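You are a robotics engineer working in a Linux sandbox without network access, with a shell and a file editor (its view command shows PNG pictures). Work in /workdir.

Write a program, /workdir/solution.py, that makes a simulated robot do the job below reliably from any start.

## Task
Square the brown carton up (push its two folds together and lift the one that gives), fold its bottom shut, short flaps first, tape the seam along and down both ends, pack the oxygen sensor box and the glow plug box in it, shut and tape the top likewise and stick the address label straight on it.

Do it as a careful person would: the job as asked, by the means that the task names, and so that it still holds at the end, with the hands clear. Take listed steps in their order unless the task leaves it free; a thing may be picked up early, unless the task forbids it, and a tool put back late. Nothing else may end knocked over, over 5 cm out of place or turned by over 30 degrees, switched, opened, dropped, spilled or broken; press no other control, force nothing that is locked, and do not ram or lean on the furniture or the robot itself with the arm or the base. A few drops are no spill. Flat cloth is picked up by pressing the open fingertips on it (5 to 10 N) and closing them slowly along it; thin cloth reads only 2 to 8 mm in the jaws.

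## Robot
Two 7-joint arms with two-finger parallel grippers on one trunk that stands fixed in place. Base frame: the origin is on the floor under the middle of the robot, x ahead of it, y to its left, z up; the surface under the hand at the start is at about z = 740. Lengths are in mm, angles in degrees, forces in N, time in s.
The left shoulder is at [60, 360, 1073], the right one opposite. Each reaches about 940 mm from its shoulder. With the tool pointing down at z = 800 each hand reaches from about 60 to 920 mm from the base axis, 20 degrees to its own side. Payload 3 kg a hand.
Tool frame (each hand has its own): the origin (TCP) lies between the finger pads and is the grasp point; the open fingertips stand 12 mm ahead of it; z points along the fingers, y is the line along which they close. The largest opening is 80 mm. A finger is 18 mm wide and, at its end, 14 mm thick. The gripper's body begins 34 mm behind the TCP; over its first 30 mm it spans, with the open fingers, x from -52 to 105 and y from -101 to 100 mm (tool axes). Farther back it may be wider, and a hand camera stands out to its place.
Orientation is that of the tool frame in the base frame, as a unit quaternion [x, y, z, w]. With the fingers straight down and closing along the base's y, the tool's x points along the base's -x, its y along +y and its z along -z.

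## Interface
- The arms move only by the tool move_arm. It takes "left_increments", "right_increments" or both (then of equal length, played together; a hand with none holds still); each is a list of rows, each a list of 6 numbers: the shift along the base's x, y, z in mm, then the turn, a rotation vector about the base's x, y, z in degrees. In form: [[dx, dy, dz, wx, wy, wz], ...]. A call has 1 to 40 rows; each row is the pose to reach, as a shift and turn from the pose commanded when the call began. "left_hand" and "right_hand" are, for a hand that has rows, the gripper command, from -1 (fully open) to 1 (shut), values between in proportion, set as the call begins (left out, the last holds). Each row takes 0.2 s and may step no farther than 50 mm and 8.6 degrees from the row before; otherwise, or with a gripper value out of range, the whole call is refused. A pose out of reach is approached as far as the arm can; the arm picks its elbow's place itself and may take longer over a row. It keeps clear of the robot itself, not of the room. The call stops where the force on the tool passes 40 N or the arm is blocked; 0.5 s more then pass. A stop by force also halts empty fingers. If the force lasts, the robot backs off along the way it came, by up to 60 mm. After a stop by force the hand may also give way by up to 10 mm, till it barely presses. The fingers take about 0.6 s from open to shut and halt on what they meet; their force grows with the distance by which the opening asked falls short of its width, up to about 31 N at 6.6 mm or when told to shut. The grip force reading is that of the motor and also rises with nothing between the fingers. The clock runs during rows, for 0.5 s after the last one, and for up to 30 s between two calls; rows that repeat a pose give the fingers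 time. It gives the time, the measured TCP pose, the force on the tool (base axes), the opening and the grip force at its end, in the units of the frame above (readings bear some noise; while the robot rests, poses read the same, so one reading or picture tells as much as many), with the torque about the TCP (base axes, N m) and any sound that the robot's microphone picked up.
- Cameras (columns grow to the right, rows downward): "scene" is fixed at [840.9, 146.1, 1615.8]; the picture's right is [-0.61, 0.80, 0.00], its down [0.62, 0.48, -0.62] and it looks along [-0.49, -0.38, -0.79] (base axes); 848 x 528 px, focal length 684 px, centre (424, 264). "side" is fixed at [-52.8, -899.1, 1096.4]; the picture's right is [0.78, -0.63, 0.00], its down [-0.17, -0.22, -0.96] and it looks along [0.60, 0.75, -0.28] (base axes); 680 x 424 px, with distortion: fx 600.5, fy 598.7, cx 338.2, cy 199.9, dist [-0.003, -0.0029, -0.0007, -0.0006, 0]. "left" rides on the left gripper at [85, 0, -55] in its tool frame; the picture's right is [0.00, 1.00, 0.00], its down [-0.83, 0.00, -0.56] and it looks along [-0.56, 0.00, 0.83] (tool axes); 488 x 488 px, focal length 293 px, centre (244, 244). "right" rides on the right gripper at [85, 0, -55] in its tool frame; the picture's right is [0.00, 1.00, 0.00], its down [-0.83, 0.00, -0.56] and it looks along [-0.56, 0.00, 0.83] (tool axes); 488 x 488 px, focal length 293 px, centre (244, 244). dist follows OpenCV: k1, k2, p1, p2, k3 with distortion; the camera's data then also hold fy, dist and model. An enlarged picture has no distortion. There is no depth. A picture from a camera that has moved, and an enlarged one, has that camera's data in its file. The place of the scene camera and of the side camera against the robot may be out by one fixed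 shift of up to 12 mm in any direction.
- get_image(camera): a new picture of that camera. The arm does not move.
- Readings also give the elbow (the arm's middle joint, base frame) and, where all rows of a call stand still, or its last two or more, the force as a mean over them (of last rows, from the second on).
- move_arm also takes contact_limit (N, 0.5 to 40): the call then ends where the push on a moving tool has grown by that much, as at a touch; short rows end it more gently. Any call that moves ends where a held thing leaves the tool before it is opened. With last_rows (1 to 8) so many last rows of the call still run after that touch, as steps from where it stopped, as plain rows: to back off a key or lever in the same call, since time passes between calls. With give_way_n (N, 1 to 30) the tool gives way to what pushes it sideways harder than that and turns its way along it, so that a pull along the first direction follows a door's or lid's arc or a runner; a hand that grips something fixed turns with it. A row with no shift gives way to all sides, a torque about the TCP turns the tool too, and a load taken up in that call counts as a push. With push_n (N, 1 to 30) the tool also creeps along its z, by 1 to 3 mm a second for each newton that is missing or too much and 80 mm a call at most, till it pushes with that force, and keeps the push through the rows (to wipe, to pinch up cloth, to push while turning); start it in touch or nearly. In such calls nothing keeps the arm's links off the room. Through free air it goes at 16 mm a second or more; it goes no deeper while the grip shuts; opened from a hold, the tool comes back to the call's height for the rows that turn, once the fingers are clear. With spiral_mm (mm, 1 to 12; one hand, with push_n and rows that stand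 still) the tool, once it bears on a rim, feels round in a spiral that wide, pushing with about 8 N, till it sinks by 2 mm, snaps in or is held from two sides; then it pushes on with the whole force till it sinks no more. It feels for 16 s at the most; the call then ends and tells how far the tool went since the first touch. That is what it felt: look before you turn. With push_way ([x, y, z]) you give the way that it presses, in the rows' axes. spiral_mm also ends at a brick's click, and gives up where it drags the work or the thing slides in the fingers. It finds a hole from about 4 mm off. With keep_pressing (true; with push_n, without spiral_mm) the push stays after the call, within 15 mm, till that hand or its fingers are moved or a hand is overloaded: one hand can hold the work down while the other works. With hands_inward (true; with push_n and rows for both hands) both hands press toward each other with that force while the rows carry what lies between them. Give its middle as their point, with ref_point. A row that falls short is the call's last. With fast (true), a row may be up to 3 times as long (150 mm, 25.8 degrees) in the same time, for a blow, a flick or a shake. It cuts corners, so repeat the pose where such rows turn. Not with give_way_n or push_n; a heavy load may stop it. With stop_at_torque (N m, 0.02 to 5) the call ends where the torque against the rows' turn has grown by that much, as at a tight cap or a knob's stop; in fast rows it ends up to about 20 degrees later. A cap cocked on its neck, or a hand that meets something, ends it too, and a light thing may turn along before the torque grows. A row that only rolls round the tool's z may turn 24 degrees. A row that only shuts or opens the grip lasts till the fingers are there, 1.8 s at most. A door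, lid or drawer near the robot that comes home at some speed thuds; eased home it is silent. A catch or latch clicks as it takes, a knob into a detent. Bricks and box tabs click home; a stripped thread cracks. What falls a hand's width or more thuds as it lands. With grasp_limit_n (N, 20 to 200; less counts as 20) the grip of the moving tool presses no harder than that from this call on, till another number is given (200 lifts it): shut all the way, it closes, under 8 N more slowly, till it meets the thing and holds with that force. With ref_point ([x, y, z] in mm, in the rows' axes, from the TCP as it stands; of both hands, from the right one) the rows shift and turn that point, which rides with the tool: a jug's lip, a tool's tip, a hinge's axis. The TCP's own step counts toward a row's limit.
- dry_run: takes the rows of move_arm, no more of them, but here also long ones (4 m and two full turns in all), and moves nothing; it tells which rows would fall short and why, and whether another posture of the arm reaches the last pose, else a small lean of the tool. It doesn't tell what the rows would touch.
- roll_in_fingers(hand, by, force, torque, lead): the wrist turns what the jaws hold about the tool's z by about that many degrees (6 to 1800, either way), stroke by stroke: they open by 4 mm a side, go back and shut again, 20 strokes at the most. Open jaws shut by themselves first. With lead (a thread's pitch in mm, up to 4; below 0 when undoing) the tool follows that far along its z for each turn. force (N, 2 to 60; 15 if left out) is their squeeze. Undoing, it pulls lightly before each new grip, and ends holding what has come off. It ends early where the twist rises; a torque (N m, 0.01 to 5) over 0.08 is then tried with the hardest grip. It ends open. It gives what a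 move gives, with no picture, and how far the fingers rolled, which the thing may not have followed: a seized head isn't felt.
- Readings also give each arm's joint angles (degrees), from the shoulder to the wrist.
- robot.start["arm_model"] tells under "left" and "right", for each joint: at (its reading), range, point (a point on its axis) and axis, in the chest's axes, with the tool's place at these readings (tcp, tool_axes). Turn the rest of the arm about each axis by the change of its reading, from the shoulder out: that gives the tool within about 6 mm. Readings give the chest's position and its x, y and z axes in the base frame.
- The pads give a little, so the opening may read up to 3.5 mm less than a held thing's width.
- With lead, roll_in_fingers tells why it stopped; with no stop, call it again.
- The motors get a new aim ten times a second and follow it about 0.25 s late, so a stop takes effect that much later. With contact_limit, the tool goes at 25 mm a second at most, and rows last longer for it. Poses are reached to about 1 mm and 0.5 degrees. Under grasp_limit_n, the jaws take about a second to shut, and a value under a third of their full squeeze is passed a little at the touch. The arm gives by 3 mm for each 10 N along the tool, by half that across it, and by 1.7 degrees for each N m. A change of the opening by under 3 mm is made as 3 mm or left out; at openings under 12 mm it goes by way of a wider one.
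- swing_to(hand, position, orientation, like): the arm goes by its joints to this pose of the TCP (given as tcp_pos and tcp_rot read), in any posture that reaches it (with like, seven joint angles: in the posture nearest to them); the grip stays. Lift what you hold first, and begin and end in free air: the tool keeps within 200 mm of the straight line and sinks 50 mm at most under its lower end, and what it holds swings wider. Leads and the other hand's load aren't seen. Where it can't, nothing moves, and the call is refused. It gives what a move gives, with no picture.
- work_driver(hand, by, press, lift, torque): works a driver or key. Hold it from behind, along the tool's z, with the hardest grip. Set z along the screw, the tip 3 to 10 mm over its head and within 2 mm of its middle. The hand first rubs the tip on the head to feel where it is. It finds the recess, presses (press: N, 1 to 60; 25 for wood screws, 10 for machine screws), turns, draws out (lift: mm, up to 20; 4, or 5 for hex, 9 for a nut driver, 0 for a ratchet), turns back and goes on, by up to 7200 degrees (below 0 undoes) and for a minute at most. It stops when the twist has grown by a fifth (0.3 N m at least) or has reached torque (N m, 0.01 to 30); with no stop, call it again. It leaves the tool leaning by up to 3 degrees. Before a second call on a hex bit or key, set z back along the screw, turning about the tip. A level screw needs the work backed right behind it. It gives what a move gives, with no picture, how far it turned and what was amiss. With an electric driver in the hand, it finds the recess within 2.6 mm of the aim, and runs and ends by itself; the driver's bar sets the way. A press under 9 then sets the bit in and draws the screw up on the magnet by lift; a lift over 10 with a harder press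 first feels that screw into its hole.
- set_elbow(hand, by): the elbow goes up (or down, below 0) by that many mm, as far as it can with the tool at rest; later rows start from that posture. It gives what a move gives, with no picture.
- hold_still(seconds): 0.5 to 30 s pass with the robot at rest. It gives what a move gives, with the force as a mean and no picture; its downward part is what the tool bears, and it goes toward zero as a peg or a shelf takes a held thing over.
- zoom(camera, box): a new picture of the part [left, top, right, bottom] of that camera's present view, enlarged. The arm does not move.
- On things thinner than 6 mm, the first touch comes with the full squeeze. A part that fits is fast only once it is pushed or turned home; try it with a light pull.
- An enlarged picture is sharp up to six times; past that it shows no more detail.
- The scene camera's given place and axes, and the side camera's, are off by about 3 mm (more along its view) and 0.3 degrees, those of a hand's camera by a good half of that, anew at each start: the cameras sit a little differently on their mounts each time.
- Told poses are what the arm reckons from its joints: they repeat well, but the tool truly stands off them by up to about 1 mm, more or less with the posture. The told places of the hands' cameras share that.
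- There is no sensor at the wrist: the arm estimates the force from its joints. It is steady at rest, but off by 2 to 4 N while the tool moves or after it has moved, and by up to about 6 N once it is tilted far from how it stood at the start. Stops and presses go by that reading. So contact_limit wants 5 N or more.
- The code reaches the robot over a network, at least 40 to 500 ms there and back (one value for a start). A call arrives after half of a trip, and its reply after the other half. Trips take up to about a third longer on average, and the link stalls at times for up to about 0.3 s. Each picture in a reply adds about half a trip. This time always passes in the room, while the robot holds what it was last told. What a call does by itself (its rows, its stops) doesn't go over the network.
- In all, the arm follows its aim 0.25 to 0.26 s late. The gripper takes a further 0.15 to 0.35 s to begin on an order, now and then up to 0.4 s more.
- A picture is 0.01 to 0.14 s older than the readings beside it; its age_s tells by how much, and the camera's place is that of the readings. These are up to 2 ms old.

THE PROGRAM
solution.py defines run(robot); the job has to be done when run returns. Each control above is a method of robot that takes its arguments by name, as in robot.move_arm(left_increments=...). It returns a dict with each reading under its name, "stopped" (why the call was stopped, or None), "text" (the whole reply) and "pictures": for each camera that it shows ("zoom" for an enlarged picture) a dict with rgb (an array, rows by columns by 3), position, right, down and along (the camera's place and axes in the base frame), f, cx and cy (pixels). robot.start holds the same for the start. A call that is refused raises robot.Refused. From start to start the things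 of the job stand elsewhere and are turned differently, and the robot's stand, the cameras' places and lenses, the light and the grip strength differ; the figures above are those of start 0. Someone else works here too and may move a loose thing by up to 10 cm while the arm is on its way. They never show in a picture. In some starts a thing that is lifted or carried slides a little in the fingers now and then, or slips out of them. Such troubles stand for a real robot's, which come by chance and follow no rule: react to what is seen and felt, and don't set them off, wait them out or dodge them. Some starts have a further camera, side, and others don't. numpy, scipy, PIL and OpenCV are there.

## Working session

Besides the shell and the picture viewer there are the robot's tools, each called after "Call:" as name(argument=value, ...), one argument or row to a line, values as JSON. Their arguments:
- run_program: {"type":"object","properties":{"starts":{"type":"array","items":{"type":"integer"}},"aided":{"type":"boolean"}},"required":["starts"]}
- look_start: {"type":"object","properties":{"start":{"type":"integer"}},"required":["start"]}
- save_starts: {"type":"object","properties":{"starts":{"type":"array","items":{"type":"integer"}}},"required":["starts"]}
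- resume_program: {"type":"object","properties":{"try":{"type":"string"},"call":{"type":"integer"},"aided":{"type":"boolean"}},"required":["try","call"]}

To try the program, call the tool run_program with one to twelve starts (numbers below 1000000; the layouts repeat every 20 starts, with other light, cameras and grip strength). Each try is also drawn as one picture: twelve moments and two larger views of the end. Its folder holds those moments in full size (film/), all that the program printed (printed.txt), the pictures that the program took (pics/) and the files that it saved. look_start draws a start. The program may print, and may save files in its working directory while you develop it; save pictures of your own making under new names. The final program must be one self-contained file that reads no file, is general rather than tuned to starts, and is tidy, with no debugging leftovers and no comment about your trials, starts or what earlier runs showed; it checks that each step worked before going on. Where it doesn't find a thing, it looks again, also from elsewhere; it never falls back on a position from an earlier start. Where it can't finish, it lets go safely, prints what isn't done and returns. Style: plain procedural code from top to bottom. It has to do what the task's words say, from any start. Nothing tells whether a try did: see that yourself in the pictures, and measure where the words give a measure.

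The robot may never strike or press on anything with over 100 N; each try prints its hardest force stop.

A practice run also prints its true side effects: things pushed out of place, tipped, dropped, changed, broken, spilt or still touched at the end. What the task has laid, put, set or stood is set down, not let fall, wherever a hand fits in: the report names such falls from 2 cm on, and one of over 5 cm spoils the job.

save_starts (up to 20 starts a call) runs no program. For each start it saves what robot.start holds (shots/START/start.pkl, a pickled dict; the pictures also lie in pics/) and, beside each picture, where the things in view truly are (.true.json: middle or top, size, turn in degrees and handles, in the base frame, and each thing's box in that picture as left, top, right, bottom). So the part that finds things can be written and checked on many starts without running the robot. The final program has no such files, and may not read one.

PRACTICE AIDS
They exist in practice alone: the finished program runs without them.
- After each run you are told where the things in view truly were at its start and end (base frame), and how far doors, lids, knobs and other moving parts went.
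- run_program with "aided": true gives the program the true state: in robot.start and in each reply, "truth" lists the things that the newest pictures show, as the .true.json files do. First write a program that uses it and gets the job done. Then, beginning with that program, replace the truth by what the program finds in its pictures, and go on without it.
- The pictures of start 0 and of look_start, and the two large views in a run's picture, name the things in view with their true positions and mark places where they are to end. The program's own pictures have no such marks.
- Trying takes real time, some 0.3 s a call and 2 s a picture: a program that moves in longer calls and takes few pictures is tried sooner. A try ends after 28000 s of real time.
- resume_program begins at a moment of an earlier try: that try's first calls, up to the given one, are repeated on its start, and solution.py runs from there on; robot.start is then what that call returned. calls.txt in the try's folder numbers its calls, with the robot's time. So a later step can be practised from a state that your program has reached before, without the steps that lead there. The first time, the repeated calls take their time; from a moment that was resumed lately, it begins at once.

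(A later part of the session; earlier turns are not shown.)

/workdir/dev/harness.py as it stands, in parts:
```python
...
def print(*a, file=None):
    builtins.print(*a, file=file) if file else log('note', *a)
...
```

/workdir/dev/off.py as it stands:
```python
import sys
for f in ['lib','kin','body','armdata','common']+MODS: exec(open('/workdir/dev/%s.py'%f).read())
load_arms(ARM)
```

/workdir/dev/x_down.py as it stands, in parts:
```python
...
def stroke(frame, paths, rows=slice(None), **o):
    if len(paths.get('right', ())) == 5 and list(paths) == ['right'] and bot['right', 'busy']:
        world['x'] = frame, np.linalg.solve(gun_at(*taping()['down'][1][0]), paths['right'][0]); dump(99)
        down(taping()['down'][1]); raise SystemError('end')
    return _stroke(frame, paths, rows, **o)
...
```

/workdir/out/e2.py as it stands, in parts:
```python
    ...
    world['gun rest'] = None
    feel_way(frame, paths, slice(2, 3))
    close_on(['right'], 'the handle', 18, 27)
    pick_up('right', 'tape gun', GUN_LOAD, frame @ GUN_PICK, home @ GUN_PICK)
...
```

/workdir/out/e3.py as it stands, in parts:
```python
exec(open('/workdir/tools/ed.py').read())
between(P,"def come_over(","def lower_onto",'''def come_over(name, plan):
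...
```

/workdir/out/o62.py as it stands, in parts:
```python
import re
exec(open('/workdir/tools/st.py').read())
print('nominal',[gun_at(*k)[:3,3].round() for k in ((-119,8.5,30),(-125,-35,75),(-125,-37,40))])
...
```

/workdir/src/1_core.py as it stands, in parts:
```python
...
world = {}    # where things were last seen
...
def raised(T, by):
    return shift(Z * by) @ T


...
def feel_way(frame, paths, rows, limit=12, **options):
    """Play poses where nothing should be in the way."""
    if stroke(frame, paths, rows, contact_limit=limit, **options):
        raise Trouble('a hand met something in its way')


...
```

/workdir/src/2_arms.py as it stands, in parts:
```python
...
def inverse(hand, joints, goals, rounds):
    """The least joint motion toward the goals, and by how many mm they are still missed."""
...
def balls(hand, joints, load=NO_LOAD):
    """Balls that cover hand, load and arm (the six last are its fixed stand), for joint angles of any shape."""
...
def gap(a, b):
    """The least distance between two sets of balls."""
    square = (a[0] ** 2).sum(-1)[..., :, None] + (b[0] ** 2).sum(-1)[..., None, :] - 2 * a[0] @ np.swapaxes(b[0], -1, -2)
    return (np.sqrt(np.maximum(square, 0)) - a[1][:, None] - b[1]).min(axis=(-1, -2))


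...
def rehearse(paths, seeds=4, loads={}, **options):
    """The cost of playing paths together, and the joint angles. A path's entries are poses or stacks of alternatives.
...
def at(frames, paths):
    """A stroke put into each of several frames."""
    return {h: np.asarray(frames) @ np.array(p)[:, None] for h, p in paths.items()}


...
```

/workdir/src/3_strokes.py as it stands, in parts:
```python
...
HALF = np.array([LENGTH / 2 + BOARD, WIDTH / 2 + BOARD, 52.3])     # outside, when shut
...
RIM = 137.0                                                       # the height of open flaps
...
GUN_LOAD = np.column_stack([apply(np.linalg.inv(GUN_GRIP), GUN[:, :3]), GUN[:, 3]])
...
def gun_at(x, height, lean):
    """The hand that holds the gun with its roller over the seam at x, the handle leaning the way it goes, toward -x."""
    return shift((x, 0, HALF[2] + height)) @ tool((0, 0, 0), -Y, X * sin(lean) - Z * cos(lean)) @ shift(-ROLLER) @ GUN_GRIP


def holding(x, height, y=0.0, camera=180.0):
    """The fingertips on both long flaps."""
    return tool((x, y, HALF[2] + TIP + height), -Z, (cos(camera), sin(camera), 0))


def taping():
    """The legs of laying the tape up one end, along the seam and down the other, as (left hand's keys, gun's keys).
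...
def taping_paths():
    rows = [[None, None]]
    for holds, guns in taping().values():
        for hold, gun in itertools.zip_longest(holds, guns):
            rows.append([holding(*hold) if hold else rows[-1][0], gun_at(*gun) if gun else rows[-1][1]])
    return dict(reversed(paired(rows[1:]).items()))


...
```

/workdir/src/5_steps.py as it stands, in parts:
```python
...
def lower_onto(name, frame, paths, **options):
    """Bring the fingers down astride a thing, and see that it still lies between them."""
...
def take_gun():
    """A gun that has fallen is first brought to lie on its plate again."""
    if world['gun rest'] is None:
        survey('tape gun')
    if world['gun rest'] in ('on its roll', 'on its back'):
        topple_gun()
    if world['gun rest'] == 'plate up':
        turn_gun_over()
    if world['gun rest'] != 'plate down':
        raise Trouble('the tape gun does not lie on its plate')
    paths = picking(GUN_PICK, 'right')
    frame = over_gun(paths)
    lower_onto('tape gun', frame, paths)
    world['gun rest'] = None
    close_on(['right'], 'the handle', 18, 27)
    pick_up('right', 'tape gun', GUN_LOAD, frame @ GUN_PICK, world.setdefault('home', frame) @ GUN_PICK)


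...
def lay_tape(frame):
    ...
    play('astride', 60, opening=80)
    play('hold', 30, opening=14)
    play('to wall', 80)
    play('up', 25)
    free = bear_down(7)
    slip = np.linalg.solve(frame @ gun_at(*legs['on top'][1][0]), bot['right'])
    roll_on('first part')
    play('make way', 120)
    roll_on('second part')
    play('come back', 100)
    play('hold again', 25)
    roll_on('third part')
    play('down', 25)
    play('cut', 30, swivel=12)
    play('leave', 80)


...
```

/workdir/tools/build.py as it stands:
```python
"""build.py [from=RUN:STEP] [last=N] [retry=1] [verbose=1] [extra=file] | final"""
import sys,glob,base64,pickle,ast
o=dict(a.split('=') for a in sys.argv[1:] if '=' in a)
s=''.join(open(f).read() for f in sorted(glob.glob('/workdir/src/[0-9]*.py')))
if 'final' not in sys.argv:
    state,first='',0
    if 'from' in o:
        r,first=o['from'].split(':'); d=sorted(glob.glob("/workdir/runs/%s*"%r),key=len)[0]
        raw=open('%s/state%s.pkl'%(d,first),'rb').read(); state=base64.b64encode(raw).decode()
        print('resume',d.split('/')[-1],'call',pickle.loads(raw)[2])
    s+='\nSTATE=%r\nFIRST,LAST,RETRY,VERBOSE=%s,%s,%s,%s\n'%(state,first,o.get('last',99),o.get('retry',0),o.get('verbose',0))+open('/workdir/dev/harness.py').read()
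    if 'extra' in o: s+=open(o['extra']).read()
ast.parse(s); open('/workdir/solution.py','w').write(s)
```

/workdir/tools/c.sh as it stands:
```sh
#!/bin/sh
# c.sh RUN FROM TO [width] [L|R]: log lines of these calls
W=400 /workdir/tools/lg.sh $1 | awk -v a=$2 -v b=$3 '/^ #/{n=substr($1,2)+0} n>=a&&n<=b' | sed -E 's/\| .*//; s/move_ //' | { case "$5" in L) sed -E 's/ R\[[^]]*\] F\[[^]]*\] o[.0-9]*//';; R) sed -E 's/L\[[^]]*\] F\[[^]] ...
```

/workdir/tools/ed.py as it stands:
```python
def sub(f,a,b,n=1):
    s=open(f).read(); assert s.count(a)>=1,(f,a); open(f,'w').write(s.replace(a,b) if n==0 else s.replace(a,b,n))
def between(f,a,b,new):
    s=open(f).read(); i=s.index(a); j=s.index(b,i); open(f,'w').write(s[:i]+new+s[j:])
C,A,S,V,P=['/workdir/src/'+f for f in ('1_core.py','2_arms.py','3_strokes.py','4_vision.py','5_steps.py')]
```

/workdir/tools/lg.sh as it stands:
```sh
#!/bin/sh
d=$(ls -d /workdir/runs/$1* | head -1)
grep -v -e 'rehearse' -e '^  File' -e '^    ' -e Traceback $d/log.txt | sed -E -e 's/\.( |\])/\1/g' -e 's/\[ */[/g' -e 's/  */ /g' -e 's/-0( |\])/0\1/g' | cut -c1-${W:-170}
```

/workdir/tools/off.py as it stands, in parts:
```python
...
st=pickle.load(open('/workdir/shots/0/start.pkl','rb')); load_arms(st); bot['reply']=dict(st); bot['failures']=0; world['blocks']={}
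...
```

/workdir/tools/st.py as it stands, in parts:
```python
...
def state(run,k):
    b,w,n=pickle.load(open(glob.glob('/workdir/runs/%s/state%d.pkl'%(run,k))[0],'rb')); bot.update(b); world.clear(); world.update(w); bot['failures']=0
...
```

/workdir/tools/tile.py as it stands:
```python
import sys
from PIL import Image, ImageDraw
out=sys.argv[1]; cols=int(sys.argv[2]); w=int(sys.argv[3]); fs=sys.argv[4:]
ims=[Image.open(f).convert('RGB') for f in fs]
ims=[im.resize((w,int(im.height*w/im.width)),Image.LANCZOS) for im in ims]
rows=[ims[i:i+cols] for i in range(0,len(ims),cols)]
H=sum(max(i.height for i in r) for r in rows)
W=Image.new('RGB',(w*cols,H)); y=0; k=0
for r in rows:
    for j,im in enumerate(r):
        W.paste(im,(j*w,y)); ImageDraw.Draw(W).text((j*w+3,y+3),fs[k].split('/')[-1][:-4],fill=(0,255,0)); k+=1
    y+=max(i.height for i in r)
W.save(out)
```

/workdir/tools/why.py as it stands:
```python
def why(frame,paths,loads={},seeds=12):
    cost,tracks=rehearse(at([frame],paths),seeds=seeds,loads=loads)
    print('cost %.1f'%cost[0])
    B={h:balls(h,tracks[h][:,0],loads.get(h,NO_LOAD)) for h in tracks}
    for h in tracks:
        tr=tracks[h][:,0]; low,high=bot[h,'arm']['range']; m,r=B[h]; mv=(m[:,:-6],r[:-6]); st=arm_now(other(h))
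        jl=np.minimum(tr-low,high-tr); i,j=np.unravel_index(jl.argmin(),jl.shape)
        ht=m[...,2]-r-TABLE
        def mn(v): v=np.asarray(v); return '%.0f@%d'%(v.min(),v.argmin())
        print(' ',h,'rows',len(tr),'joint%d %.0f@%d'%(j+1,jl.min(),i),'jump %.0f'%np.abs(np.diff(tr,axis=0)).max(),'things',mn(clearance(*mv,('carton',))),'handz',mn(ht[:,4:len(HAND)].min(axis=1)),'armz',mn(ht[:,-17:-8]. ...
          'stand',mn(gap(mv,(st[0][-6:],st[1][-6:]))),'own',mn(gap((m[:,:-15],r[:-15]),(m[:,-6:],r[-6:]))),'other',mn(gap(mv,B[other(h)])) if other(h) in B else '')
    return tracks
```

```bash
cd /workdir; ls runs/107_start37 runs/107_start37/pics; W=260 tools/lg.sh 107_start37 | tail -30; cat dev/harness.py; cat tools/st.py
```

```text
runs/107_start37:
calls.txt
film
film.png
log.txt
pics
printed.txt
solution.py
state6.pkl

runs/107_start37/pics:
184_left.json
184_left.png
185_right.json
185_right.png
190_right.json
190_right.png
193_right.json
193_right.png
195_right.json
195_right.png
STEP 6 tape the bottom call 148 t 390.5
 #149 swing L[462 52 1328] F[1 0 1] o80 R[521 -233 1123] F[-1 -2 -3] o79.8 
 #150 swing L[462 52 1328] F[0 0 1] o80 R[463 -337 1328] F[-1 -3 -1] o79.8 
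 #151 move_ L[462 50 1328] F[1 0 2] o80 R[462 -339 1328] F[0 -2 -1] o79.8 
 fit [497.2 -140.6 31 93.8 102 54.3 53.4 0.8] q0.90 1.2s
 carton bottom up [497.2 -140.6 31 ] [93.8 102 54.3 53.4 0.8] true front [454.0, -68.0, 876.0] yaw -149.0 tilt 90 mid [498.5 -143 876 ] bbf=53 fbf=52 lbf=97 rbf=98
 #154 swing L[462 50 1328] F[0 -1 1] o80 R[578 -633 1001] F[-2 -1 0] o79.8 
 #155 move_ L[462 50 1328] F[0 -1 1] o80 R[578 -633 1001] F[-2 -1 -1] o79.8 
 #156 move_ L[462 50 1328] F[0 -1 1] o80 R[578 -633 1001] F[-2 -1 -1] o79.8 
 #157 move_ L[462 50 1328] F[0 -1 1] o80 R[578 -633 1001] F[-2 -1 -1] o79.8 
 fit [619 -622.5 -6.9] q0.62 0.3s
 fit [576.8 -660.5 210.2] q0.40 0.3s
 fit [599.1 -624.6 372.3] q0.52 0.3s
 fit [603.6 -624.4 13.3] q0.53 0.3s
 gun plate down [619 -622.5 -6.9] [615.0, -622.0, 769.0] -8.0
 #159 move_ L[462 50 1328] F[0 0 2] o80 R[579 -634 841] F[-1 -1 0] o79.8 
 fit [618.2 -622.7 352.7] q0.69 0.4s
 fit [459.9 -601.8 172.2] q0.99 0.4s
 fit [577.5 -622.5 8.2] q0.37 0.4s
 fit [581.7 -623.7 6.5] q0.41 0.4s
 gun plate down [618.2 -622.7 -7.3] [615.0, -622.0, 769.0] -8.0
 #161 move_ L[462 50 1328] F[1 0 1] o80 R[578 -634 771] F[-1 -2 1] o79.8 
 gun plate down None [615.0, -622.0, 769.0] -8.0
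FAILED 6 tape the bottom Trouble('the tape gun has been moved')
<run_path>.Trouble: the tape gun has been moved



# ---- development harness
import pickle, time, base64, traceback
np.set_printoptions(precision=1, suppress=True, linewidth=200)
DEV = dict(calls=0, truth={})
class Proxy:
    def __init__(s, r): s.r = r; s.start = r.start; s.Refused = r.Refused
    def __getattr__(s, n):
        def f(**k):
            r = getattr(s.r, n)(**k)
            DEV['calls'] += 1
            DEV['fresh'] = [x['name'] for x in r.get('truth') or []]
            for x in r.get('truth') or []:
                old = DEV['truth'].get(x['name'])
                if old and x['name'] in (*BOXES, 'red tape gun', 'label feeder', 'leaflet') and not any(bot[h, 'busy'] for h in HANDS) and x['name'] not in world['packed'] and np.linalg.norm(np.subtract(old['centre'], x['centre'])) > 4:
                    log('note MOVED #%d' % DEV['calls'], x['name'], old['centre'], old['yaw'], '->', x['centre'], x['yaw'], x['tilt'])
                DEV['truth'][x['name']] = x
            skip = ('stops so far', 't:', 'left_', 'right_', 'chest', 'left joints allow', 'right joints allow', 'hardest press')
            e = [l[:150] for l in r['text'].split('\n') if l and not l.startswith(skip)] if n in ('move_arm', 'swing_to') else []
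            if n in ('move_arm', 'swing_to'):
                log('  #%d %s L%s F%s o%.0f R%s F%s o%.1f %s' % (DEV['calls'], n[:5], np.round(r['left_tcp_pos']), np.round(r['left_force']), r['left_opening'], np.round(r['right_tcp_pos']), np.round(r['right_force']), r['right_opening'], e or ''), (np.round(r['right_joint angles']).astype(int).tolist(), own_gap(r), round(r['right_gripper_force'])) if bot['right', 'busy'] else '', near(r), short_truth() if VERBOSE else '')
            return r
        return f
def log(*a):
    with open('log.txt', 'a') as f: print(*a, file=f)
import builtins
def say(*a):
    log(*a); builtins.print(*a)
def print(*a, file=None):
    builtins.print(*a, file=file) if file else log('note', *a)
def joints_text():
    return ' '.join('%s=%.0f' % (''.join(w[0] for w in n.split()[2:]), x['now']) for n, x in sorted(DEV['truth'].items()) if 'now' in x)
def true_carton():
    t = DEV['truth']; w = [t.get('brown carton' + k) for k in ('', ' back wall')]
    if not all(w): return ''
    return 'true front %s yaw %s tilt %s mid %s' % (w[0]['centre'], w[0]['yaw'], w[0]['tilt'], (np.array(w[0]['centre']) + w[1]['centre']) / 2)
def wrap(name, after):
    inner = globals()[name]
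    def f(*a, **k):
        t = time.process_time(); r = inner(*a, **k); after(r, time.process_time() - t, *a); return r
    globals()[name] = f
def fig(T): return None if T is None else np.r_[T[:2, 3], azimuth(T)]
wrap('fit', lambda r, t, *a: log('  fit', r[0], 'q%.2f %.1fs' % (r[1], t)))
wrap('find_carton', lambda r, t, *a: log(' carton', world['stance'], fig(r), np.array(world['figures']), true_carton(), flaps_text()))
wrap('best_place', lambda r, t, *a: log(' place', fig(r), '%.0fs' % t))
wrap('rehearse', lambda r, t, *a: log('  rehearse n%d best %.1f' % (len(r[0]), r[0].min())))
def after_survey(r, t, *a):
    log(' edge', world['edge'])
    for k, n in (('tape gun', 'red tape gun'), ('feeder', 'label feeder'), ('leaflet', 'leaflet'), *zip(BOXES, BOXES)):
        x = DEV['truth'].get(n, {}); log(' ', k, fig(world.get(k)), 'true', x.get('centre'), x.get('yaw'))
wrap('survey', after_survey)
def upgrade():
    world.setdefault('strips', {})
    for h in HANDS: bot[h, 'busy'] = bot[h, 'busy'] or None
    if 'gun rest' not in world:
        world['gun rest'] = 'plate down'
        for k in ('tape gun', 'home'):
            if world.get(k) is not None: world[k] = place(*figures_of(world[k]))
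_find_carton = find_carton
def find_carton(*a):
    old = world['carton']; r = _find_carton(*a); d = np.linalg.norm(old[:3, 3] - r[:3, 3])
    if d > 20: log('note carton off by %.0f' % d)
    return r
_tc = tape_contrast
def tape_contrast(view, frame, along):
    r = _tc(view, frame, along)
    if r.max() > 0: log(' tape', view['hand'], ' '.join('%d' % k for k in 100 * r[::2 if len(r) > 10 else 1]))
    return r
wrap('is_taped', lambda r, t, *a: log('note taped', r))
wrap('find_label', lambda r, t, *a: log('note label', fig(r), DEV['truth'].get('address label', {}).get('centre'), DEV['truth'].get('address label', {}).get('yaw'), true_carton()))
def run(robot):
    if STATE:
        b, w, DEV['calls'] = pickle.loads(base64.b64decode(STATE)); bot.update(b); world.update(w); upgrade(); bot['robot'] = Proxy(robot)
        if 'left_tcp_pos' in robot.start: bot['reply'] = robot.start
    else: begin(Proxy(robot))
    for i, (name, step) in list(enumerate(STEPS))[FIRST:LAST]:
        b = {k: v for k, v in bot.items() if k != 'robot'}; b['reply'] = {k: v for k, v in b['reply'].items() if k not in ('pictures', 'truth')}
        pickle.dump((b, world, DEV['calls']), open('state%d.pkl' % i, 'wb'))
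        log('STEP', i, name, 'call', DEV['calls'], 't', bot['reply']['t'])
        try:
            (attempt(step) if RETRY else step())
        except Exception as e:
            say('FAILED', i, name, repr(e)[:150]); log(traceback.format_exc()); return
    b = {k: v for k, v in bot.items() if k != 'robot'}; b['reply'] = {k: v for k, v in b['reply'].items() if k not in ('pictures', 'truth')}
    pickle.dump((b, world, DEV['calls']), open('state%d.pkl' % (i + 1), 'wb'))
    if LAST > 50: let_go(); rest(*HANDS)
    import resource; say('DONE to', i, 'call', DEV['calls'], 'MB', resource.getrusage(0).ru_maxrss // 1024, 'cpu', int(time.process_time()))
def enter(robot):
    b, w, DEV['calls'] = pickle.loads(base64.b64decode(STATE)); bot.update(b); world.update(w); upgrade(); bot['robot'] = Proxy(robot)
    if 'left_tcp_pos' in robot.start: bot['reply'] = robot.start
    else: call('hold_still', seconds=0.5)
    for h in HANDS: bot[h] = measured(h)
def show(tag='', names=('lw',)):
    t = DEV['truth'].get('brown carton', {})
    log(tag, 'front', t.get('centre'), t.get('yaw'), 'tilt', t.get('tilt'), [w for w in joints_text().split() if w.split('=')[0] in names])
def zoom_at(cam, at, size, name):
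    v = call('get_image', camera=cam)['pictures'][cam]; c = project(v, np.array(at, float)); r = size * v['f'] / ((at - v['position']) @ v['along']) / 2
    z = call('zoom', camera=cam, box=[int(max(0, c[0] - r)), int(max(0, c[1] - r)), int(min(v['rgb'].shape[1], c[0] + r)), int(min(v['rgb'].shape[0], c[1] + r))])
    cv2.imwrite(name + '.png', z['pictures']['zoom']['rgb'][..., ::-1])

def near(r):
    g = gap(*[balls(h, np.array(r[h + '_joint angles']), bot[h, 'load']) for h in HANDS])
    return 'gap%.0f' % g if g < 40 else ''
def short_truth():
    name = {2: 'brown carton inside', 3: 'address label', 4: 'red tape gun'}.get(VERBOSE, 'brown carton')
    t = DEV['truth'].get(name, {})
    text = '%s %s t%s ' % (np.array(t.get('centre', t.get('top', []))), t.get('yaw'), t.get('tilt')) + ' '.join(w for w in joints_text().split() if VERBOSE < 3 and w[:2] not in ('bw', 'rw') and abs(float(w.split('=')[1])) > 1.9 and abs(float(w.split('=')[1]) - 90) > 1.1)
    if name not in DEV['fresh']: text = '?' + text
    old, DEV['text'] = DEV.get('text'), text
    return '| ' + text if text != old else ''
def flaps_text():
    return ' '.join(w for w in joints_text().split() if w[:2] not in ('bw', 'rw') and abs(float(w.split('=')[1])) > 1 and abs(float(w.split('=')[1]) - 90) > 1.1)
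FINDERS['tape gun'] = lambda v: find_gun(v)
wrap('find_gun', lambda r, t, *a: log(' gun', world.get('gun rest'), fig(r), DEV['truth'].get('red tape gun', {}).get('centre'), DEV['truth'].get('red tape gun', {}).get('yaw')))

def inspect_tape(height, tag='i'):
    f=raised(world['carton'],height)
    for k,(x,side,hands) in enumerate(((-123,azimuth(f)+180,['right']),(123,azimuth(f)+40,['left']))):
        h=hands[0]; target=apply(f,np.array([[x*0.8,0,40.]]))[0]
        def lay_out(o): return {h:[camera_pose(target,side+o[0],o[1],o[2])]}
        take_up(np.eye(4),lay_out(easiest([(a,b,c) for a in (0,-25,25,-50) for b in (50,40) for c in (260,330)],lay_out,ignore=())),ignore=())
        jaws([h],80); v=photo(h); cv2.imwrite('%s%d.png'%(tag,k),v['rgb'][...,::-1])

_travel=travel
def travel(goals):
    direct=[[(h, goals[h]) for h in order] for order in itertools.permutations(goals)]
    r=max(room_on_way(l) for l in direct)
    if r<15: log('note direct room %.0f'%r)
    _travel(goals)

FINDERS['feeder'] = lambda v: find_feeder(v)
wrap('find_feeder', lambda r, t, *a: log(' feeder', fig(r), DEV['truth'].get('label feeder', {}).get('centre'), DEV['truth'].get('label feeder', {}).get('yaw')))

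_chm=carton_has_moved
def carton_has_moved(view):
    mask = outline(view, STANCES[world['stance']][0](*world['figures']), world['carton'])
    inside = (cv2.erode(mask, np.ones((31, 31))) > 0) & view['seen']
    log('hover', view['hand'], world['stance'], inside.sum() // 1000, (view['colours']['table'] & inside).sum() // 1000)
    return _chm(view)
wrap('share', lambda r, t, *a: log('share', a[1], '%.2f' % r))

def own_gap(r):
    m, q = balls('right', np.array(r['right_joint angles']), bot['right', 'load'])
    return int(gap((m[:-15], q[:-15]), (m[-6:], q[-6:])))
_take_up = take_up
def take_up(frame, paths, **how):
    if len(paths.get('right', ())) > 25 and how.get('loads'):
        t = rehearse(at([frame], paths), seeds=40, **how)[1]['right'][:, 0]; log('note model', t[[0, 8, 20, -9, -6]].round().astype(int).tolist())
    _take_up(frame, paths, **how)
import sys; A=sys.argv[1:]; sys.argv=['x']
exec(open('/workdir/tools/off.py').read()); exec(open('/workdir/tools/why.py').read())
def state(run,k):
    b,w,n=pickle.load(open(glob.glob('/workdir/runs/%s/state%d.pkl'%(run,k))[0],'rb')); bot.update(b); world.clear(); world.update(w); bot['failures']=0
def fig(T): return np.r_[T[:2,3],azimuth(T)].round()
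def scene():
    print('carton',fig(world['carton']),world['stance'],'edge',np.round(world['edge'],2),*[(k[:4],fig(world[k]).tolist()) for k in FINDERS if k in world])
```

View /workdir/runs/107_start37/pics/195_right.png

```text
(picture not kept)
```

```bash
cd /workdir; cat > /tmp/e.py <<'EOF'
exec(open('/workdir/tools/ed.py').read())
sub(P, "    lower_onto('tape gun', frame, paths)\n", "    feel_way(frame, paths, slice(2, 3))\n")
EOF
python3 /tmp/e.py; python3 tools/build.py from=106_start37:6 last=7 extra=dev/x_down.py
```

```text
resume 106_start37 call 148
```

Call:
resume_program(
  try="106_start37",
  call=148,
  aided=true,
)

```text
start 37: the program ran to its end; ended at 465 s after 41 calls; force stops 0; side effects: order carton back bottom is still touched; order carton front bottom is still touched; order gun is still touched; picture: runs/108_start37/film.png
truly, at the start (base frame, mm): oxygen sensor box middle [486.0, 51.0, 760.0], turned 7.0 degrees; brown carton inside top [483.0, -169.0, 828.0], turned -64.0 degrees; glow plug box middle [563.0, 216.0, 757.0], turned -93.0 degrees; address label middle [696.0, 103.0, 815.0], turned -75.0 degrees; brown carton back wall middle [598.0, -301.0, 752.0], turned to 178.0 degrees (shut 90.0, open 0.0); brown carton back bottom flap middle [514.0, -343.0, 752.0], turned to 0.0 degrees (shut 90.0, open 0.0); brown carton right wall middle [614.0, -333.0, 745.0], turned to 2.0 degrees (shut 90.0, open 0.0); brown carton right bottom flap middle [533.0, -372.0, 745.0], turned to -0.0 degrees (shut 90.0, open 0.0); brown carton back top flap middle [683.0, -260.0, 752.0], turned to 0.0 degrees (shut 90.0, open 0.0); brown carton right top flap middle [695.0, -293.0, 745.0], turned to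 -0.0 degrees (shut 90.0, open 0.0); label feeder middle [721.0, 110.0, 777.0], turned -75.0 degrees; brown carton front bottom flap middle [439.0, -190.0, 742.0], turned to 0.0 degrees (shut 90.0, open 0.0); brown carton left wall middle [508.0, -117.0, 749.0], turned to 2.0 degrees (shut 90.0, open 0.0); brown carton left bottom flap middle [427.0, -157.0, 749.0], turned to 0.0 degrees (shut 90.0, open 0.0); brown carton front top flap middle [607.0, -107.0, 742.0], turned to 0.0 degrees (shut 90.0, open 0.0); brown carton left top flap middle [588.0, -77.0, 749.0], turned to 0.0 degrees (shut 90.0, open 0.0)
truly, at the end (base frame, mm): brown carton middle [455.0, -71.0, 876.0], turned -149.0 degrees; oxygen sensor box middle [537.0, 53.0, 760.0], turned 11.0 degrees; brown carton inside top [500.0, -145.0, 921.0], turned -149.0 degrees; glow plug box middle [563.0, 216.0, 757.0], turned -93.0 degrees; address label middle [696.0, 103.0, 815.0], turned -75.0 degrees; brown carton right bottom flap middle [432.0, -187.0, 918.0], turned to 97.5 degrees (shut 90.0, open 0.0); red tape gun middle [579.0, -91.0, 1127.0], turned 31.0 degrees; brown carton right wall middle [395.0, -209.0, 876.0], turned to 89.5 degrees (shut 90.0, open 0.0); brown carton front bottom flap middle [477.0, -108.0, 927.0], turned to 90.6 degrees (shut 90.0, open 0.0); brown carton back bottom flap middle [521.0, -184.0, 927.0], turned to 90.6 degrees (shut 90.0, open 0.0); brown carton back wall middle [544.0, -220.0, 876.0], turned to 90.5 degrees (shut 90.0, open 0.0); brown carton right top flap middle [395.0, -209.0, 787.0], turned to 0.0 degrees (shut 90.0, open 0.0); brown carton left bottom flap middle [567.0, -105.0, 918.0], turned to 97.1 degrees (shut 90.0, open 0.0); brown carton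 back top flap middle [543.0, -219.0, 783.0], turned to 2.0 degrees (shut 90.0, open 0.0); brown carton left wall middle [604.0, -83.0, 876.0], turned to 89.5 degrees (shut 90.0, open 0.0); brown carton left top flap middle [604.0, -83.0, 787.0], turned to -0.0 degrees (shut 90.0, open 0.0)
truly, parts that move: brown carton back wall turns from 90 (shut) to 0 (open) degrees: 178 at the start, 90.3 to 178 on the way, 90.5 at the end; brown carton back bottom flap turns from 90 (shut) to 0 (open) degrees: 0 at the start, 0 to 90.6 on the way, 90.6 at the end; brown carton right wall turns from 90 (shut) to 0 (open) degrees: 2 at the start, 2 to 89.7 on the way, 89.5 at the end; brown carton right bottom flap turns from 90 (shut) to 0 (open) degrees: -0 at the start, -0 to 97.6 on the way, 97.5 at the end; brown carton back top flap turns from 90 (shut) to 0 (open) degrees: 0 at the start, 0 to 2.1 on the way, 2 at the end; brown carton right top flap turns from 90 (shut) to 0 (open) degrees: -0 at the start, -0 to -0 on the way, 0 at the end; brown carton front bottom flap turns from 90 (shut) to 0 (open) degrees: 0 at the start, 0 to 90.6 on the way, 90.6 at the end; brown carton left wall turns from 90 (shut) to 0 (open) degrees: 2 at the start, 2 to 89.7 on the way, 89.5 at the end
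FAILED 6 tape the bottom SystemError('end')
```

```bash
cd /workdir; sed -i "s/and list(paths) == \['right'\] and bot\['right', 'busy'\]:/and list(paths) == ['right'] and bot['right', 'busy'] and paths['right'][0][0, 3] < 0 and np.linalg.solve(frame, bot['right'])[0, 3] < -50:/" dev/x_down.py; python3 - <<'EOF'
import sys; sys.argv=['x']
exec(open('/workdir/tools/off.py').read())
for k in ('up','down','third part'): print(k,[gun_at(*q)[:3,3].round() for q in taping()[k][1]])
EOF
python3 tools/build.py from=106_start37:6 last=7 extra=dev/x_down.py
```

```text
up [array([160.,  -2., 186.]), array([148.,  -2., 226.]), array([161.,  -2., 240.]), array([153.,  -2., 250.]), array([151.,  -2., 250.])]
down [array([-233.,   -2.,  218.]), array([-275.,   -2.,  182.]), array([-286.,   -2.,  157.]), array([-293.,   -2.,  124.]), array([-291.,   -2.,   97.])]
third part [array([-140.,   -2.,  237.]), array([-180.,   -2.,  234.])]
resume 106_start37 call 148
```

Call:
resume_program(
  try="106_start37",
  call=148,
  aided=true,
)

```text
start 37: the program ran to its end; ended at 508 s after 58 calls; force stops 0; side effects: order carton front bottom is still touched; order gun is still touched; picture: runs/109_start37/film.png
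truly, at the start (base frame, mm): oxygen sensor box middle [486.0, 51.0, 760.0], turned 7.0 degrees; brown carton inside top [483.0, -169.0, 828.0], turned -64.0 degrees; glow plug box middle [563.0, 216.0, 757.0], turned -93.0 degrees; address label middle [696.0, 103.0, 815.0], turned -75.0 degrees; brown carton back wall middle [598.0, -301.0, 752.0], turned to 178.0 degrees (shut 90.0, open 0.0); brown carton back bottom flap middle [514.0, -343.0, 752.0], turned to 0.0 degrees (shut 90.0, open 0.0); brown carton right wall middle [614.0, -333.0, 745.0], turned to 2.0 degrees (shut 90.0, open 0.0); brown carton right bottom flap middle [533.0, -372.0, 745.0], turned to -0.0 degrees (shut 90.0, open 0.0); brown carton back top flap middle [683.0, -260.0, 752.0], turned to 0.0 degrees (shut 90.0, open 0.0); brown carton right top flap middle [695.0, -293.0, 745.0], turned to -0.0 degrees (shut 90.0, open 0.0); label feeder middle [721.0, 110.0, 777.0], turned -75.0 degrees; brown carton front bottom flap middle [439.0, -190.0, 742.0], turned to 0.0 degrees (shut 90.0, open 0.0); brown carton left wall middle [508.0, -117.0, 749.0], turned to 2.0 degrees (shut 90.0, open 0.0); brown carton left bottom flap middle [427.0, -157.0, 749.0], turned to 0.0 degrees (shut 90.0, open 0.0); brown carton front top flap middle [607.0, -107.0, 742.0], turned to 0.0 degrees (shut 90.0, open 0.0); brown carton left top flap middle [588.0, -77.0, 749.0], turned to 0.0 degrees (shut 90.0, open 0.0)
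truly, at the end (base frame, mm): brown carton middle [458.0, -72.0, 876.0], turned -145.0 degrees; oxygen sensor box middle [537.0, 53.0, 760.0], turned 11.0 degrees; brown carton inside top [508.0, -143.0, 921.0], turned -145.0 degrees; glow plug box middle [563.0, 216.0, 757.0], turned -93.0 degrees; address label middle [696.0, 103.0, 815.0], turned -75.0 degrees; brown carton left bottom flap middle [572.0, -98.0, 917.0], turned to 97.6 degrees (shut 90.0, open 0.0); red tape gun middle [284.0, -271.0, 977.0], turned 31.0 degrees; brown carton front bottom flap middle [483.0, -107.0, 927.0], turned to 90.6 degrees (shut 90.0, open 0.0); brown carton left wall middle [608.0, -74.0, 876.0], turned to 89.5 degrees (shut 90.0, open 0.0); brown carton back bottom flap middle [532.0, -180.0, 927.0], turned to 90.6 degrees (shut 90.0, open 0.0); brown carton right bottom flap middle [442.0, -188.0, 918.0], turned to 97.5 degrees (shut 90.0, open 0.0); brown carton back wall middle [556.0, -215.0, 876.0], turned to 90.5 degrees (shut 90.0, open 0.0); brown carton left top flap middle [608.0, -74.0, 787.0], turned to -0.0 degrees (shut 90.0, open 0.0); brown carton front top flap middle [459.0, -73.0, 783.0], turned to 1.7 degrees (shut 90.0, open 0.0); brown carton right wall middle [407.0, -213.0, 876.0], turned to 89.5 degrees (shut 90.0, open 0.0); brown carton back top flap middle [556.0, -215.0, 783.0], turned to 1.1 degrees (shut 90.0, open 0.0)
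truly, parts that move: brown carton back wall turns from 90 (shut) to 0 (open) degrees: 178 at the start, 90.3 to 178 on the way, 90.5 at the end; brown carton back bottom flap turns from 90 (shut) to 0 (open) degrees: 0 at the start, 0 to 90.7 on the way, 90.6 at the end; brown carton right wall turns from 90 (shut) to 0 (open) degrees: 2 at the start, 2 to 89.7 on the way, 89.5 at the end; brown carton right bottom flap turns from 90 (shut) to 0 (open) degrees: -0 at the start, -0 to 97.6 on the way, 97.5 at the end; brown carton back top flap turns from 90 (shut) to 0 (open) degrees: 0 at the start, 0 to 2.1 on the way, 1.1 at the end; brown carton right top flap turns from 90 (shut) to 0 (open) degrees: -0 at the start, -0 to -0 on the way, 0 at the end; brown carton front bottom flap turns from 90 (shut) to 0 (open) degrees: 0 at the start, 0 to 90.7 on the way, 90.6 at the end; brown carton left wall turns from 90 (shut) to 0 (open) degrees: 2 at the start, 2 to 89.7 on the way, 89.5 at the end
FAILED 6 tape the bottom SystemError('end')
```

```bash
cd /workdir; grep -E '^X|DUMP|^\{' runs/109_start37/log.txt | cut -c1-260; ls runs/109_start37/*.png; tools/c.sh 109_start37 168 188 170
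```

```text
DUMP 99 call 188
{'name': 'red tape gun', 'centre': [374.0, -216.0, 1087.0], 'size': [307.0, 125.0, 58.0], 'yaw': 31.0, 'tilt': 90, 'foot_top_z': [923.0, 1251.0], 'handles': [[321.0, -249.0, 1159.0]]}
X [-132.   12.   44.] gun [-192.4   -0.2  201. ] by hand [-192.2   -1.1  198.9] tilt 90 fresh True wall [ 0.2 84.1 -1. ] -149.0 90 F [ 2.6 -4.5 -6.8] L [-0.5  0.4 10.5] True False
X [-140.    5.   58.] gun [-231.9    0.3  175. ] by hand [-231.    -0.9  173.4] tilt 90 fresh True wall [ 0.2 84.1 -1. ] -149.0 90 F [ 2.5 -2.7 -5.2] L [-0.6  0.5 10.5] True False
X [-139.   -5.   64.] gun [-242.7   -0.1  154. ] by hand [-241.3   -1.3  152.5] tilt 90 fresh True wall [ 0.2 84.1 -1. ] -149.0 90 F [ 1.5 -3.3 -6.9] L [-0.4 -0.   9.9] True False
X [-136.    -5.8   66.8] gun [-245.4   -0.8  148. ] by hand [-243.7   -1.6  146.6] tilt 90 fresh True wall [ 0.2 84.1 -1. ] -149.0 90 F [ 0.6 -4.2 -6.2] L [-0.9  0.5 10.7] True False
X [-133.    -6.5   69.5] gun [-247.6   -0.6  141. ] by hand [-246.7   -1.3  140. ] tilt 90 fresh True wall [ 0.6 82.7 -1. ] -148.0 90 F [-3.8 -5.7 -6.5] L [ 0.3  0.1 10.5] True False
X [-130.    -7.2   72.2] gun [-249.   -1.  134.] by hand [-248.1   -1.5  133.4] tilt 90 fresh True wall [ 0.9 81.3 -1. ] -147.0 90 F [-4.8 -4.8 -5.7] L [ 2.7 -0.6  9.5] True False
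X [-127.   -8.   75.] gun [-251.3   -0.8  128. ] by hand [-249.2   -1.4  127.6] tilt 90 fresh True wall [ 1.8 80.8 -1. ] -146.0 90 F [-6.7 -4.5 -4.3] L [ 4.2  0.  10.2] True False
X [-126.5  -14.8   75. ] gun [-250.7    0.1  121. ] by hand [-249.1   -1.   120.6] tilt 90 fresh True wall [ 2.6 80.3 -1. ] -146.0 90 F [-6.5 -5.3 -4.5] L [ 4.6 -0.3  9.9] True False
X [-126.   -21.5   75. ] gun [-249.9   -0.4  115. ] by hand [-248.4   -1.5  113.8] tilt 90 fresh True wall [ 2.1 79.4 -1. ] -145.0 90 F [-7.7 -4.4 -5.2] L [ 5.3 -0.7  9.7] True False
X [-125.5  -28.2   75. ] gun [-249.9   -0.4  108. ] by hand [-248.2   -1.1  106.8] tilt 90 fresh True wall [ 2.1 79.4 -1. ] -145.0 90 F [-7.8 -5.2 -4.9] L [ 5.3 -0.7  9.6] True False
X [-125.  -35.   75.] gun [-249.9   -0.4  100. ] by hand [-248.    -1.1   99.8] tilt 90 fresh True wall [ 2.1 79.4 -1. ] -145.0 90 F [-6.4 -5.8 -3.9] L [ 5.5 -0.4  9.2] True False
runs/109_start37/film.png
runs/109_start37/z3scene.png
runs/109_start37/z4scene.png
 #169 L[420 -188 968] F[2 -1 4] o80 R[669 -40 1239] F[3 -2 -6] o22.0 ([2, 37, 14, 61, 62, 104, 79], 476, 30) 
 #170 L[420 -189 940] F[-1 0 10] o13 R[669 -40 1240] F[4 -2 -6] o22.0 ([2, 37, 14, 61, 62, 104, 79], 476, 30) 
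 #171 L[420 -189 940] F[-1 -1 10] o13 R[655 -49 1062] F[4 -2 -5] o22.0 ([1, 38, 13, 81, 59, 95, 59], 447, 30) 
 #172 L[420 -189 940] F[-1 0 11] o13 R[628 -65 1127] F[3 -3 -6] o22.0 ['heard: rip, rip'] ([-1, 29, 13, 86, 60, 98, 62], 434, 30) 
 #173 L[420 -189 940] F[-1 0 11] o13 R[628 -64 1126] F[2 -3 -6] o22.0 ([-1, 29, 13, 87, 60, 98, 62], 434, 30) 
 #174 L[420 -189 940] F[-1 0 11] o13 R[628 -64 1124] F[3 -3 -5] o22.0 ([-1, 29, 13, 87, 60, 98, 62], 434, 30) 
 #175 L[420 -189 940] F[-1 -1 10] o13 R[628 -65 1121] F[2 -3 -5] o22.0 ([-1, 29, 13, 87, 60, 98, 61], 433, 30) 
 #176 L[420 -189 940] F[-1 0 11] o13 R[628 -65 1120] F[2 -2 -3] o22.0 ([-1, 29, 13, 87, 60, 98, 61], 433, 31) 
 #177 L[420 -189 940] F[-1 0 11] o13 R[628 -65 1118] F[3 -3 -2] o22.0 ([-1, 29, 13, 87, 60, 98, 61], 434, 30) 
 #178 L[420 -189 940] F[-1 0 11] o13 R[628 -65 1118] F[3 -3 2] o22.0 ['heard: rip'] ([-1, 29, 13, 87, 60, 98, 61], 434, 30) 
 #179 L[420 -189 940] F[-1 0 10] o13 R[602 -80 1116] F[5 -2 1] o22.0 ['heard: rip'] ([-2, 24, 13, 94, 60, 98, 61], 412, 30) 
 #180 L[420 -189 940] F[-1 0 11] o13 R[574 -98 1114] F[6 -1 6] o22.0 ['heard: rip'] ([-3, 20, 12, 101, 60, 100, 62], 389, 30) gap39 
 #181 L[305 0 1032] F[1 -1 1] o14 R[574 -98 1113] F[6 -4 5] o22.0 ([-3, 20, 12, 100, 59, 100, 62], 389, 30) 
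 #182 L[305 0 1032] F[0 -1 1] o14 R[527 -126 1120] F[4 -2 6] o22.0 ['heard: rip'] ([-5, 10, 11, 113, 60, 100, 50], 339, 30) 
 #183 L[305 0 1032] F[1 -1 1] o14 R[472 -159 1122] F[8 -1 6] o22.0 ['heard: rip, rip'] ([-8, -1, 9, 127, 62, 100, 34], 275, 30) 
 #184 L[305 0 1032] F[1 -1 1] o14 R[414 -195 1116] F[4 -2 4] o22.0 ['heard: rip'] ([-10, -12, 5, 139, 61, 102, 18], 213, 30) 
 #185 L[531 -62 961] F[0 0 1] o14 R[414 -195 1116] F[3 -2 3] o22.0 ([-10, -12, 5, 139, 61, 102, 18], 213, 30) gap19 
 #186 L[531 -62 941] F[-1 1 11] o14 R[414 -195 1116] F[4 -3 3] o22.0 ([-10, -12, 5, 139, 61, 102, 18], 214, 30) gap22 
 #187 L[531 -63 941] F[0 0 10] o14 R[381 -215 1114] F[3 0 4] o22.0 ['heard: rip'] ([-12, -17, 3, 145, 59, 104, 15], 180, 30) 
 #188 L[531 -63 941] F[-1 1 11] o14 R[346 -236 1110] F[5 -3 2] o21.9 ['heard: rip'] ([-13, -22, 0, 150, 56, 107, 10], 147, 30) 
DUMP 99 call 188
{'name': 'red tape gun', 'centre': [374.0, -216.0, 1087.0], 'size': [307.0, 125.0, 58.0], 'yaw': 31.0, 'tilt': 90, 'foot_top_z': [923.0, 1251.0], 'handles': [[321.0, -249
```

```bash
cd /workdir; tools/c.sh 109_start37 189 210 130 | grep -v '^X'; python3 tools/tile.py /tmp/t.png 2 600 runs/109_start37/z3scene.png runs/109_start37/z4scene.png
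```

```text
 #190 L[531 -63 941] F[-1 0 10] o14 R[301 -263 1093] F[5 -2 -7] o22.0 ([-16, -28, -6, 159, 52, 108, -5], 92, 30) 
 #191 L[531 -63 941] F[-1 0 10] o14 R[266 -285 1058] F[4 -1 -5] o22.0 ([-17, -27, -12, 165, 46, 108, -25], 32, 30) 
 #192 L[531 -63 941] F[0 0 10] o14 R[257 -291 1032] F[3 -2 -7] o22.0 ([-17, -24, -14, 167, 44, 106, -36], 18, 30) 
 #193 L[531 -63 941] F[-1 0 11] o14 R[255 -292 1024] F[3 -3 -6] o22.0 ([-17, -22, -15, 167, 44, 105, -40], 18, 30) 
 #194 L[531 -63 941] F[0 0 10] o14 R[252 -294 1016] F[0 -7 -6] o22.0 ['heard: rip'] ([-17, -20, -16, 167, 43, 104, -44], 18, 29) 
 #195 L[532 -62 941] F[3 1 10] o13 R[251 -295 1008] F[-2 -7 -6] o22.1 ([-16, -17, -17, 167, 43, 104, -48], 21, 30) 
 #196 L[533 -61 940] F[4 2 10] o13 R[250 -295 1000] F[-3 -7 -4] o22.1 ([-16, -15, -17, 167, 43, 103, -52], 24, 30) 
 #200 L[533 -61 940] F[4 2 10] o13 R[250 -295 993] F[-3 -8 -4] o22.1 ['heard: rip'] ([-16, -13, -17, 167, 43, 102, -54], 22, 30) 
 #201 L[533 -61 940] F[5 2 10] o13 R[251 -295 986] F[-4 -8 -5] o22.1 ([-15, -12, -17, 166, 43, 102, -55], 20, 30) 
 #202 L[533 -61 940] F[5 2 10] o13 R[251 -294 979] F[-4 -8 -5] o22.1 ([-15, -10, -17, 166, 44, 101, -56], 18, 30) 
 #203 L[534 -61 940] F[5 2 9] o13 R[251 -294 972] F[-2 -8 -4] o22.1 ([-15, -8, -17, 166, 44, 100, -57], 17, 30) 
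FAILED 6 tape the bottom SystemError('end')
SystemError: end
```

View /tmp/t.png

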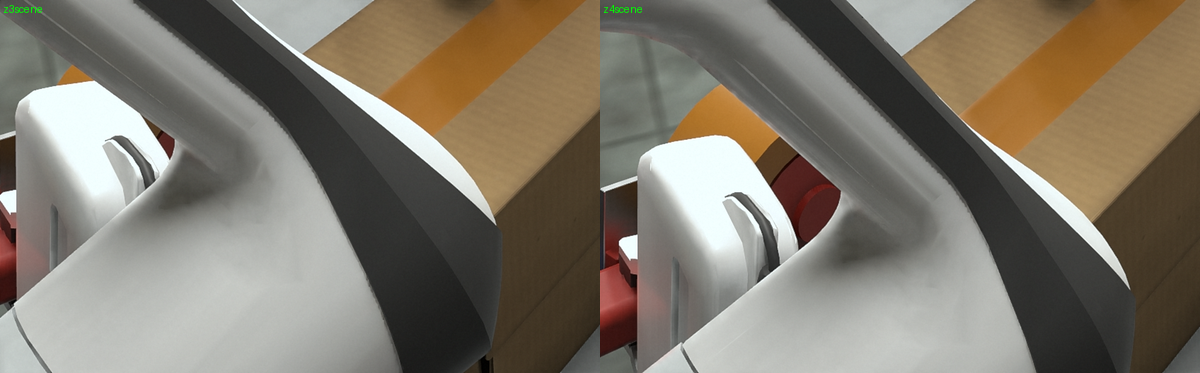

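```bash
cd /workdir; cat > out/hold.py <<'EOF'
exec(open('/workdir/tools/st.py').read())
legs=taping(); base=taping
res={}
for run in ('106_start37','106_start32','106_start38','106_start33','106_start22','106_start25','106_start30','106_start35'):
  for k,h in ((6,RIM),(14,HALF[2])):
    try: state(run,k)
    except Exception: continue
    frame=raised(world['carton'],h)
    cost,tr=rehearse(at([frame],taping_paths()),seeds=20,loads={'right':GUN_LOAD})
    def joints_for(hand,poses,seed):
        out=[];j=seed[None]
        for T in poses:
            j,m=inverse(hand,j,(frame@T)[None],12); out.append(j[0])
        return np.array(out)
    keys=[q for n in legs for q in legs[n][1]]
    jr=joints_for('right',[gun_at(*q) for q in keys],tr['right'][0,0])
    i2=keys.index(legs['second part'][1][-1]); i3=keys.index(legs['third part'][1][-1])
    for cand in [(70,50,40),(70,0,40),(100,0,40),(100,0,20),(100,0,0),(100,0,60),(100,0,90),(100,20,40),(110,0,40),(110,0,15)]:
        jl=joints_for('left',[holding(cand[0],-6,cand[1],cand[2])],tr['left'][-5,0])
        bl=balls('left',jl[0]); g=gap(balls('right',jr,GUN_LOAD),bl)
        res.setdefault(cand,[]).append((g[i2:].min(),g[i3:].min()))
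for c,v in res.items(): v=np.array(v); print(c,'from 2nd',v[:,0].round().astype(int).tolist(),'from 3rd',v[:,1].round().astype(int).tolist())
EOF
python3 out/hold.py
```

```text
(70, 50, 40) from 2nd [23, 23, 23, 23, 23, 23, 23, 23, 23, 23, 23, 23, 23, 23, 23] from 3rd [79, 91, 91, 91, 81, 91, 87, 91, 91, 91, 91, 91, 91, 79, 87]
(70, 0, 40) from 2nd [10, 10, 10, 10, 10, 10, 10, 10, 10, 10, 10, 10, 10, 10, 10] from 3rd [49, 60, 80, 67, 48, 66, 54, 67, 80, 68, 80, 61, 65, 48, 55]
(100, 0, 40) from 2nd [19, 28, 40, 34, 17, 33, 23, 34, 40, 36, 40, 29, 32, 17, 23] from 3rd [67, 78, 103, 84, 65, 83, 71, 84, 101, 85, 97, 78, 82, 65, 72]
(100, 0, 20) from 2nd [21, 30, 40, 36, 20, 35, 25, 36, 40, 37, 40, 30, 34, 18, 27] from 3rd [69, 79, 105, 85, 68, 84, 74, 86, 104, 87, 99, 80, 84, 66, 76]
(100, 0, 0) from 2nd [23, 32, 40, 38, 22, 36, 28, 38, 40, 39, 40, 32, 36, 20, 30] from 3rd [72, 81, 107, 87, 71, 86, 77, 88, 106, 89, 101, 81, 86, 68, 79]
(100, 0, 60) from 2nd [17, 22, 22, 22, 14, 22, 20, 22, 22, 22, 22, 22, 22, 16, 20] from 3rd [65, 76, 84, 82, 62, 81, 68, 82, 84, 83, 84, 76, 80, 64, 69]
(100, 0, 90) from 2nd [-5, -5, -5, -5, -5, -5, -5, -5, -5, -5, -5, -5, -5, -5, -5] from 3rd [62, 67, 67, 67, 58, 67, 64, 67, 67, 67, 67, 67, 67, 62, 64]
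(100, 20, 40) from 2nd [32, 41, 41, 41, 32, 41, 38, 41, 41, 41, 41, 41, 41, 31, 38] from 3rd [77, 89, 114, 94, 76, 94, 82, 95, 113, 96, 111, 88, 95, 75, 82]
(110, 0, 40) from 2nd [22, 32, 50, 38, 20, 37, 26, 38, 50, 39, 50, 32, 36, 20, 27] from 3rd [73, 83, 109, 89, 72, 88, 77, 89, 107, 91, 103, 83, 87, 71, 78]
(110, 0, 15) from 2nd [25, 34, 50, 40, 24, 39, 29, 40, 50, 41, 50, 34, 38, 22, 31] from 3rd [76, 85, 112, 92, 75, 90, 81, 92, 110, 93, 105, 86, 90, 73, 82]
```

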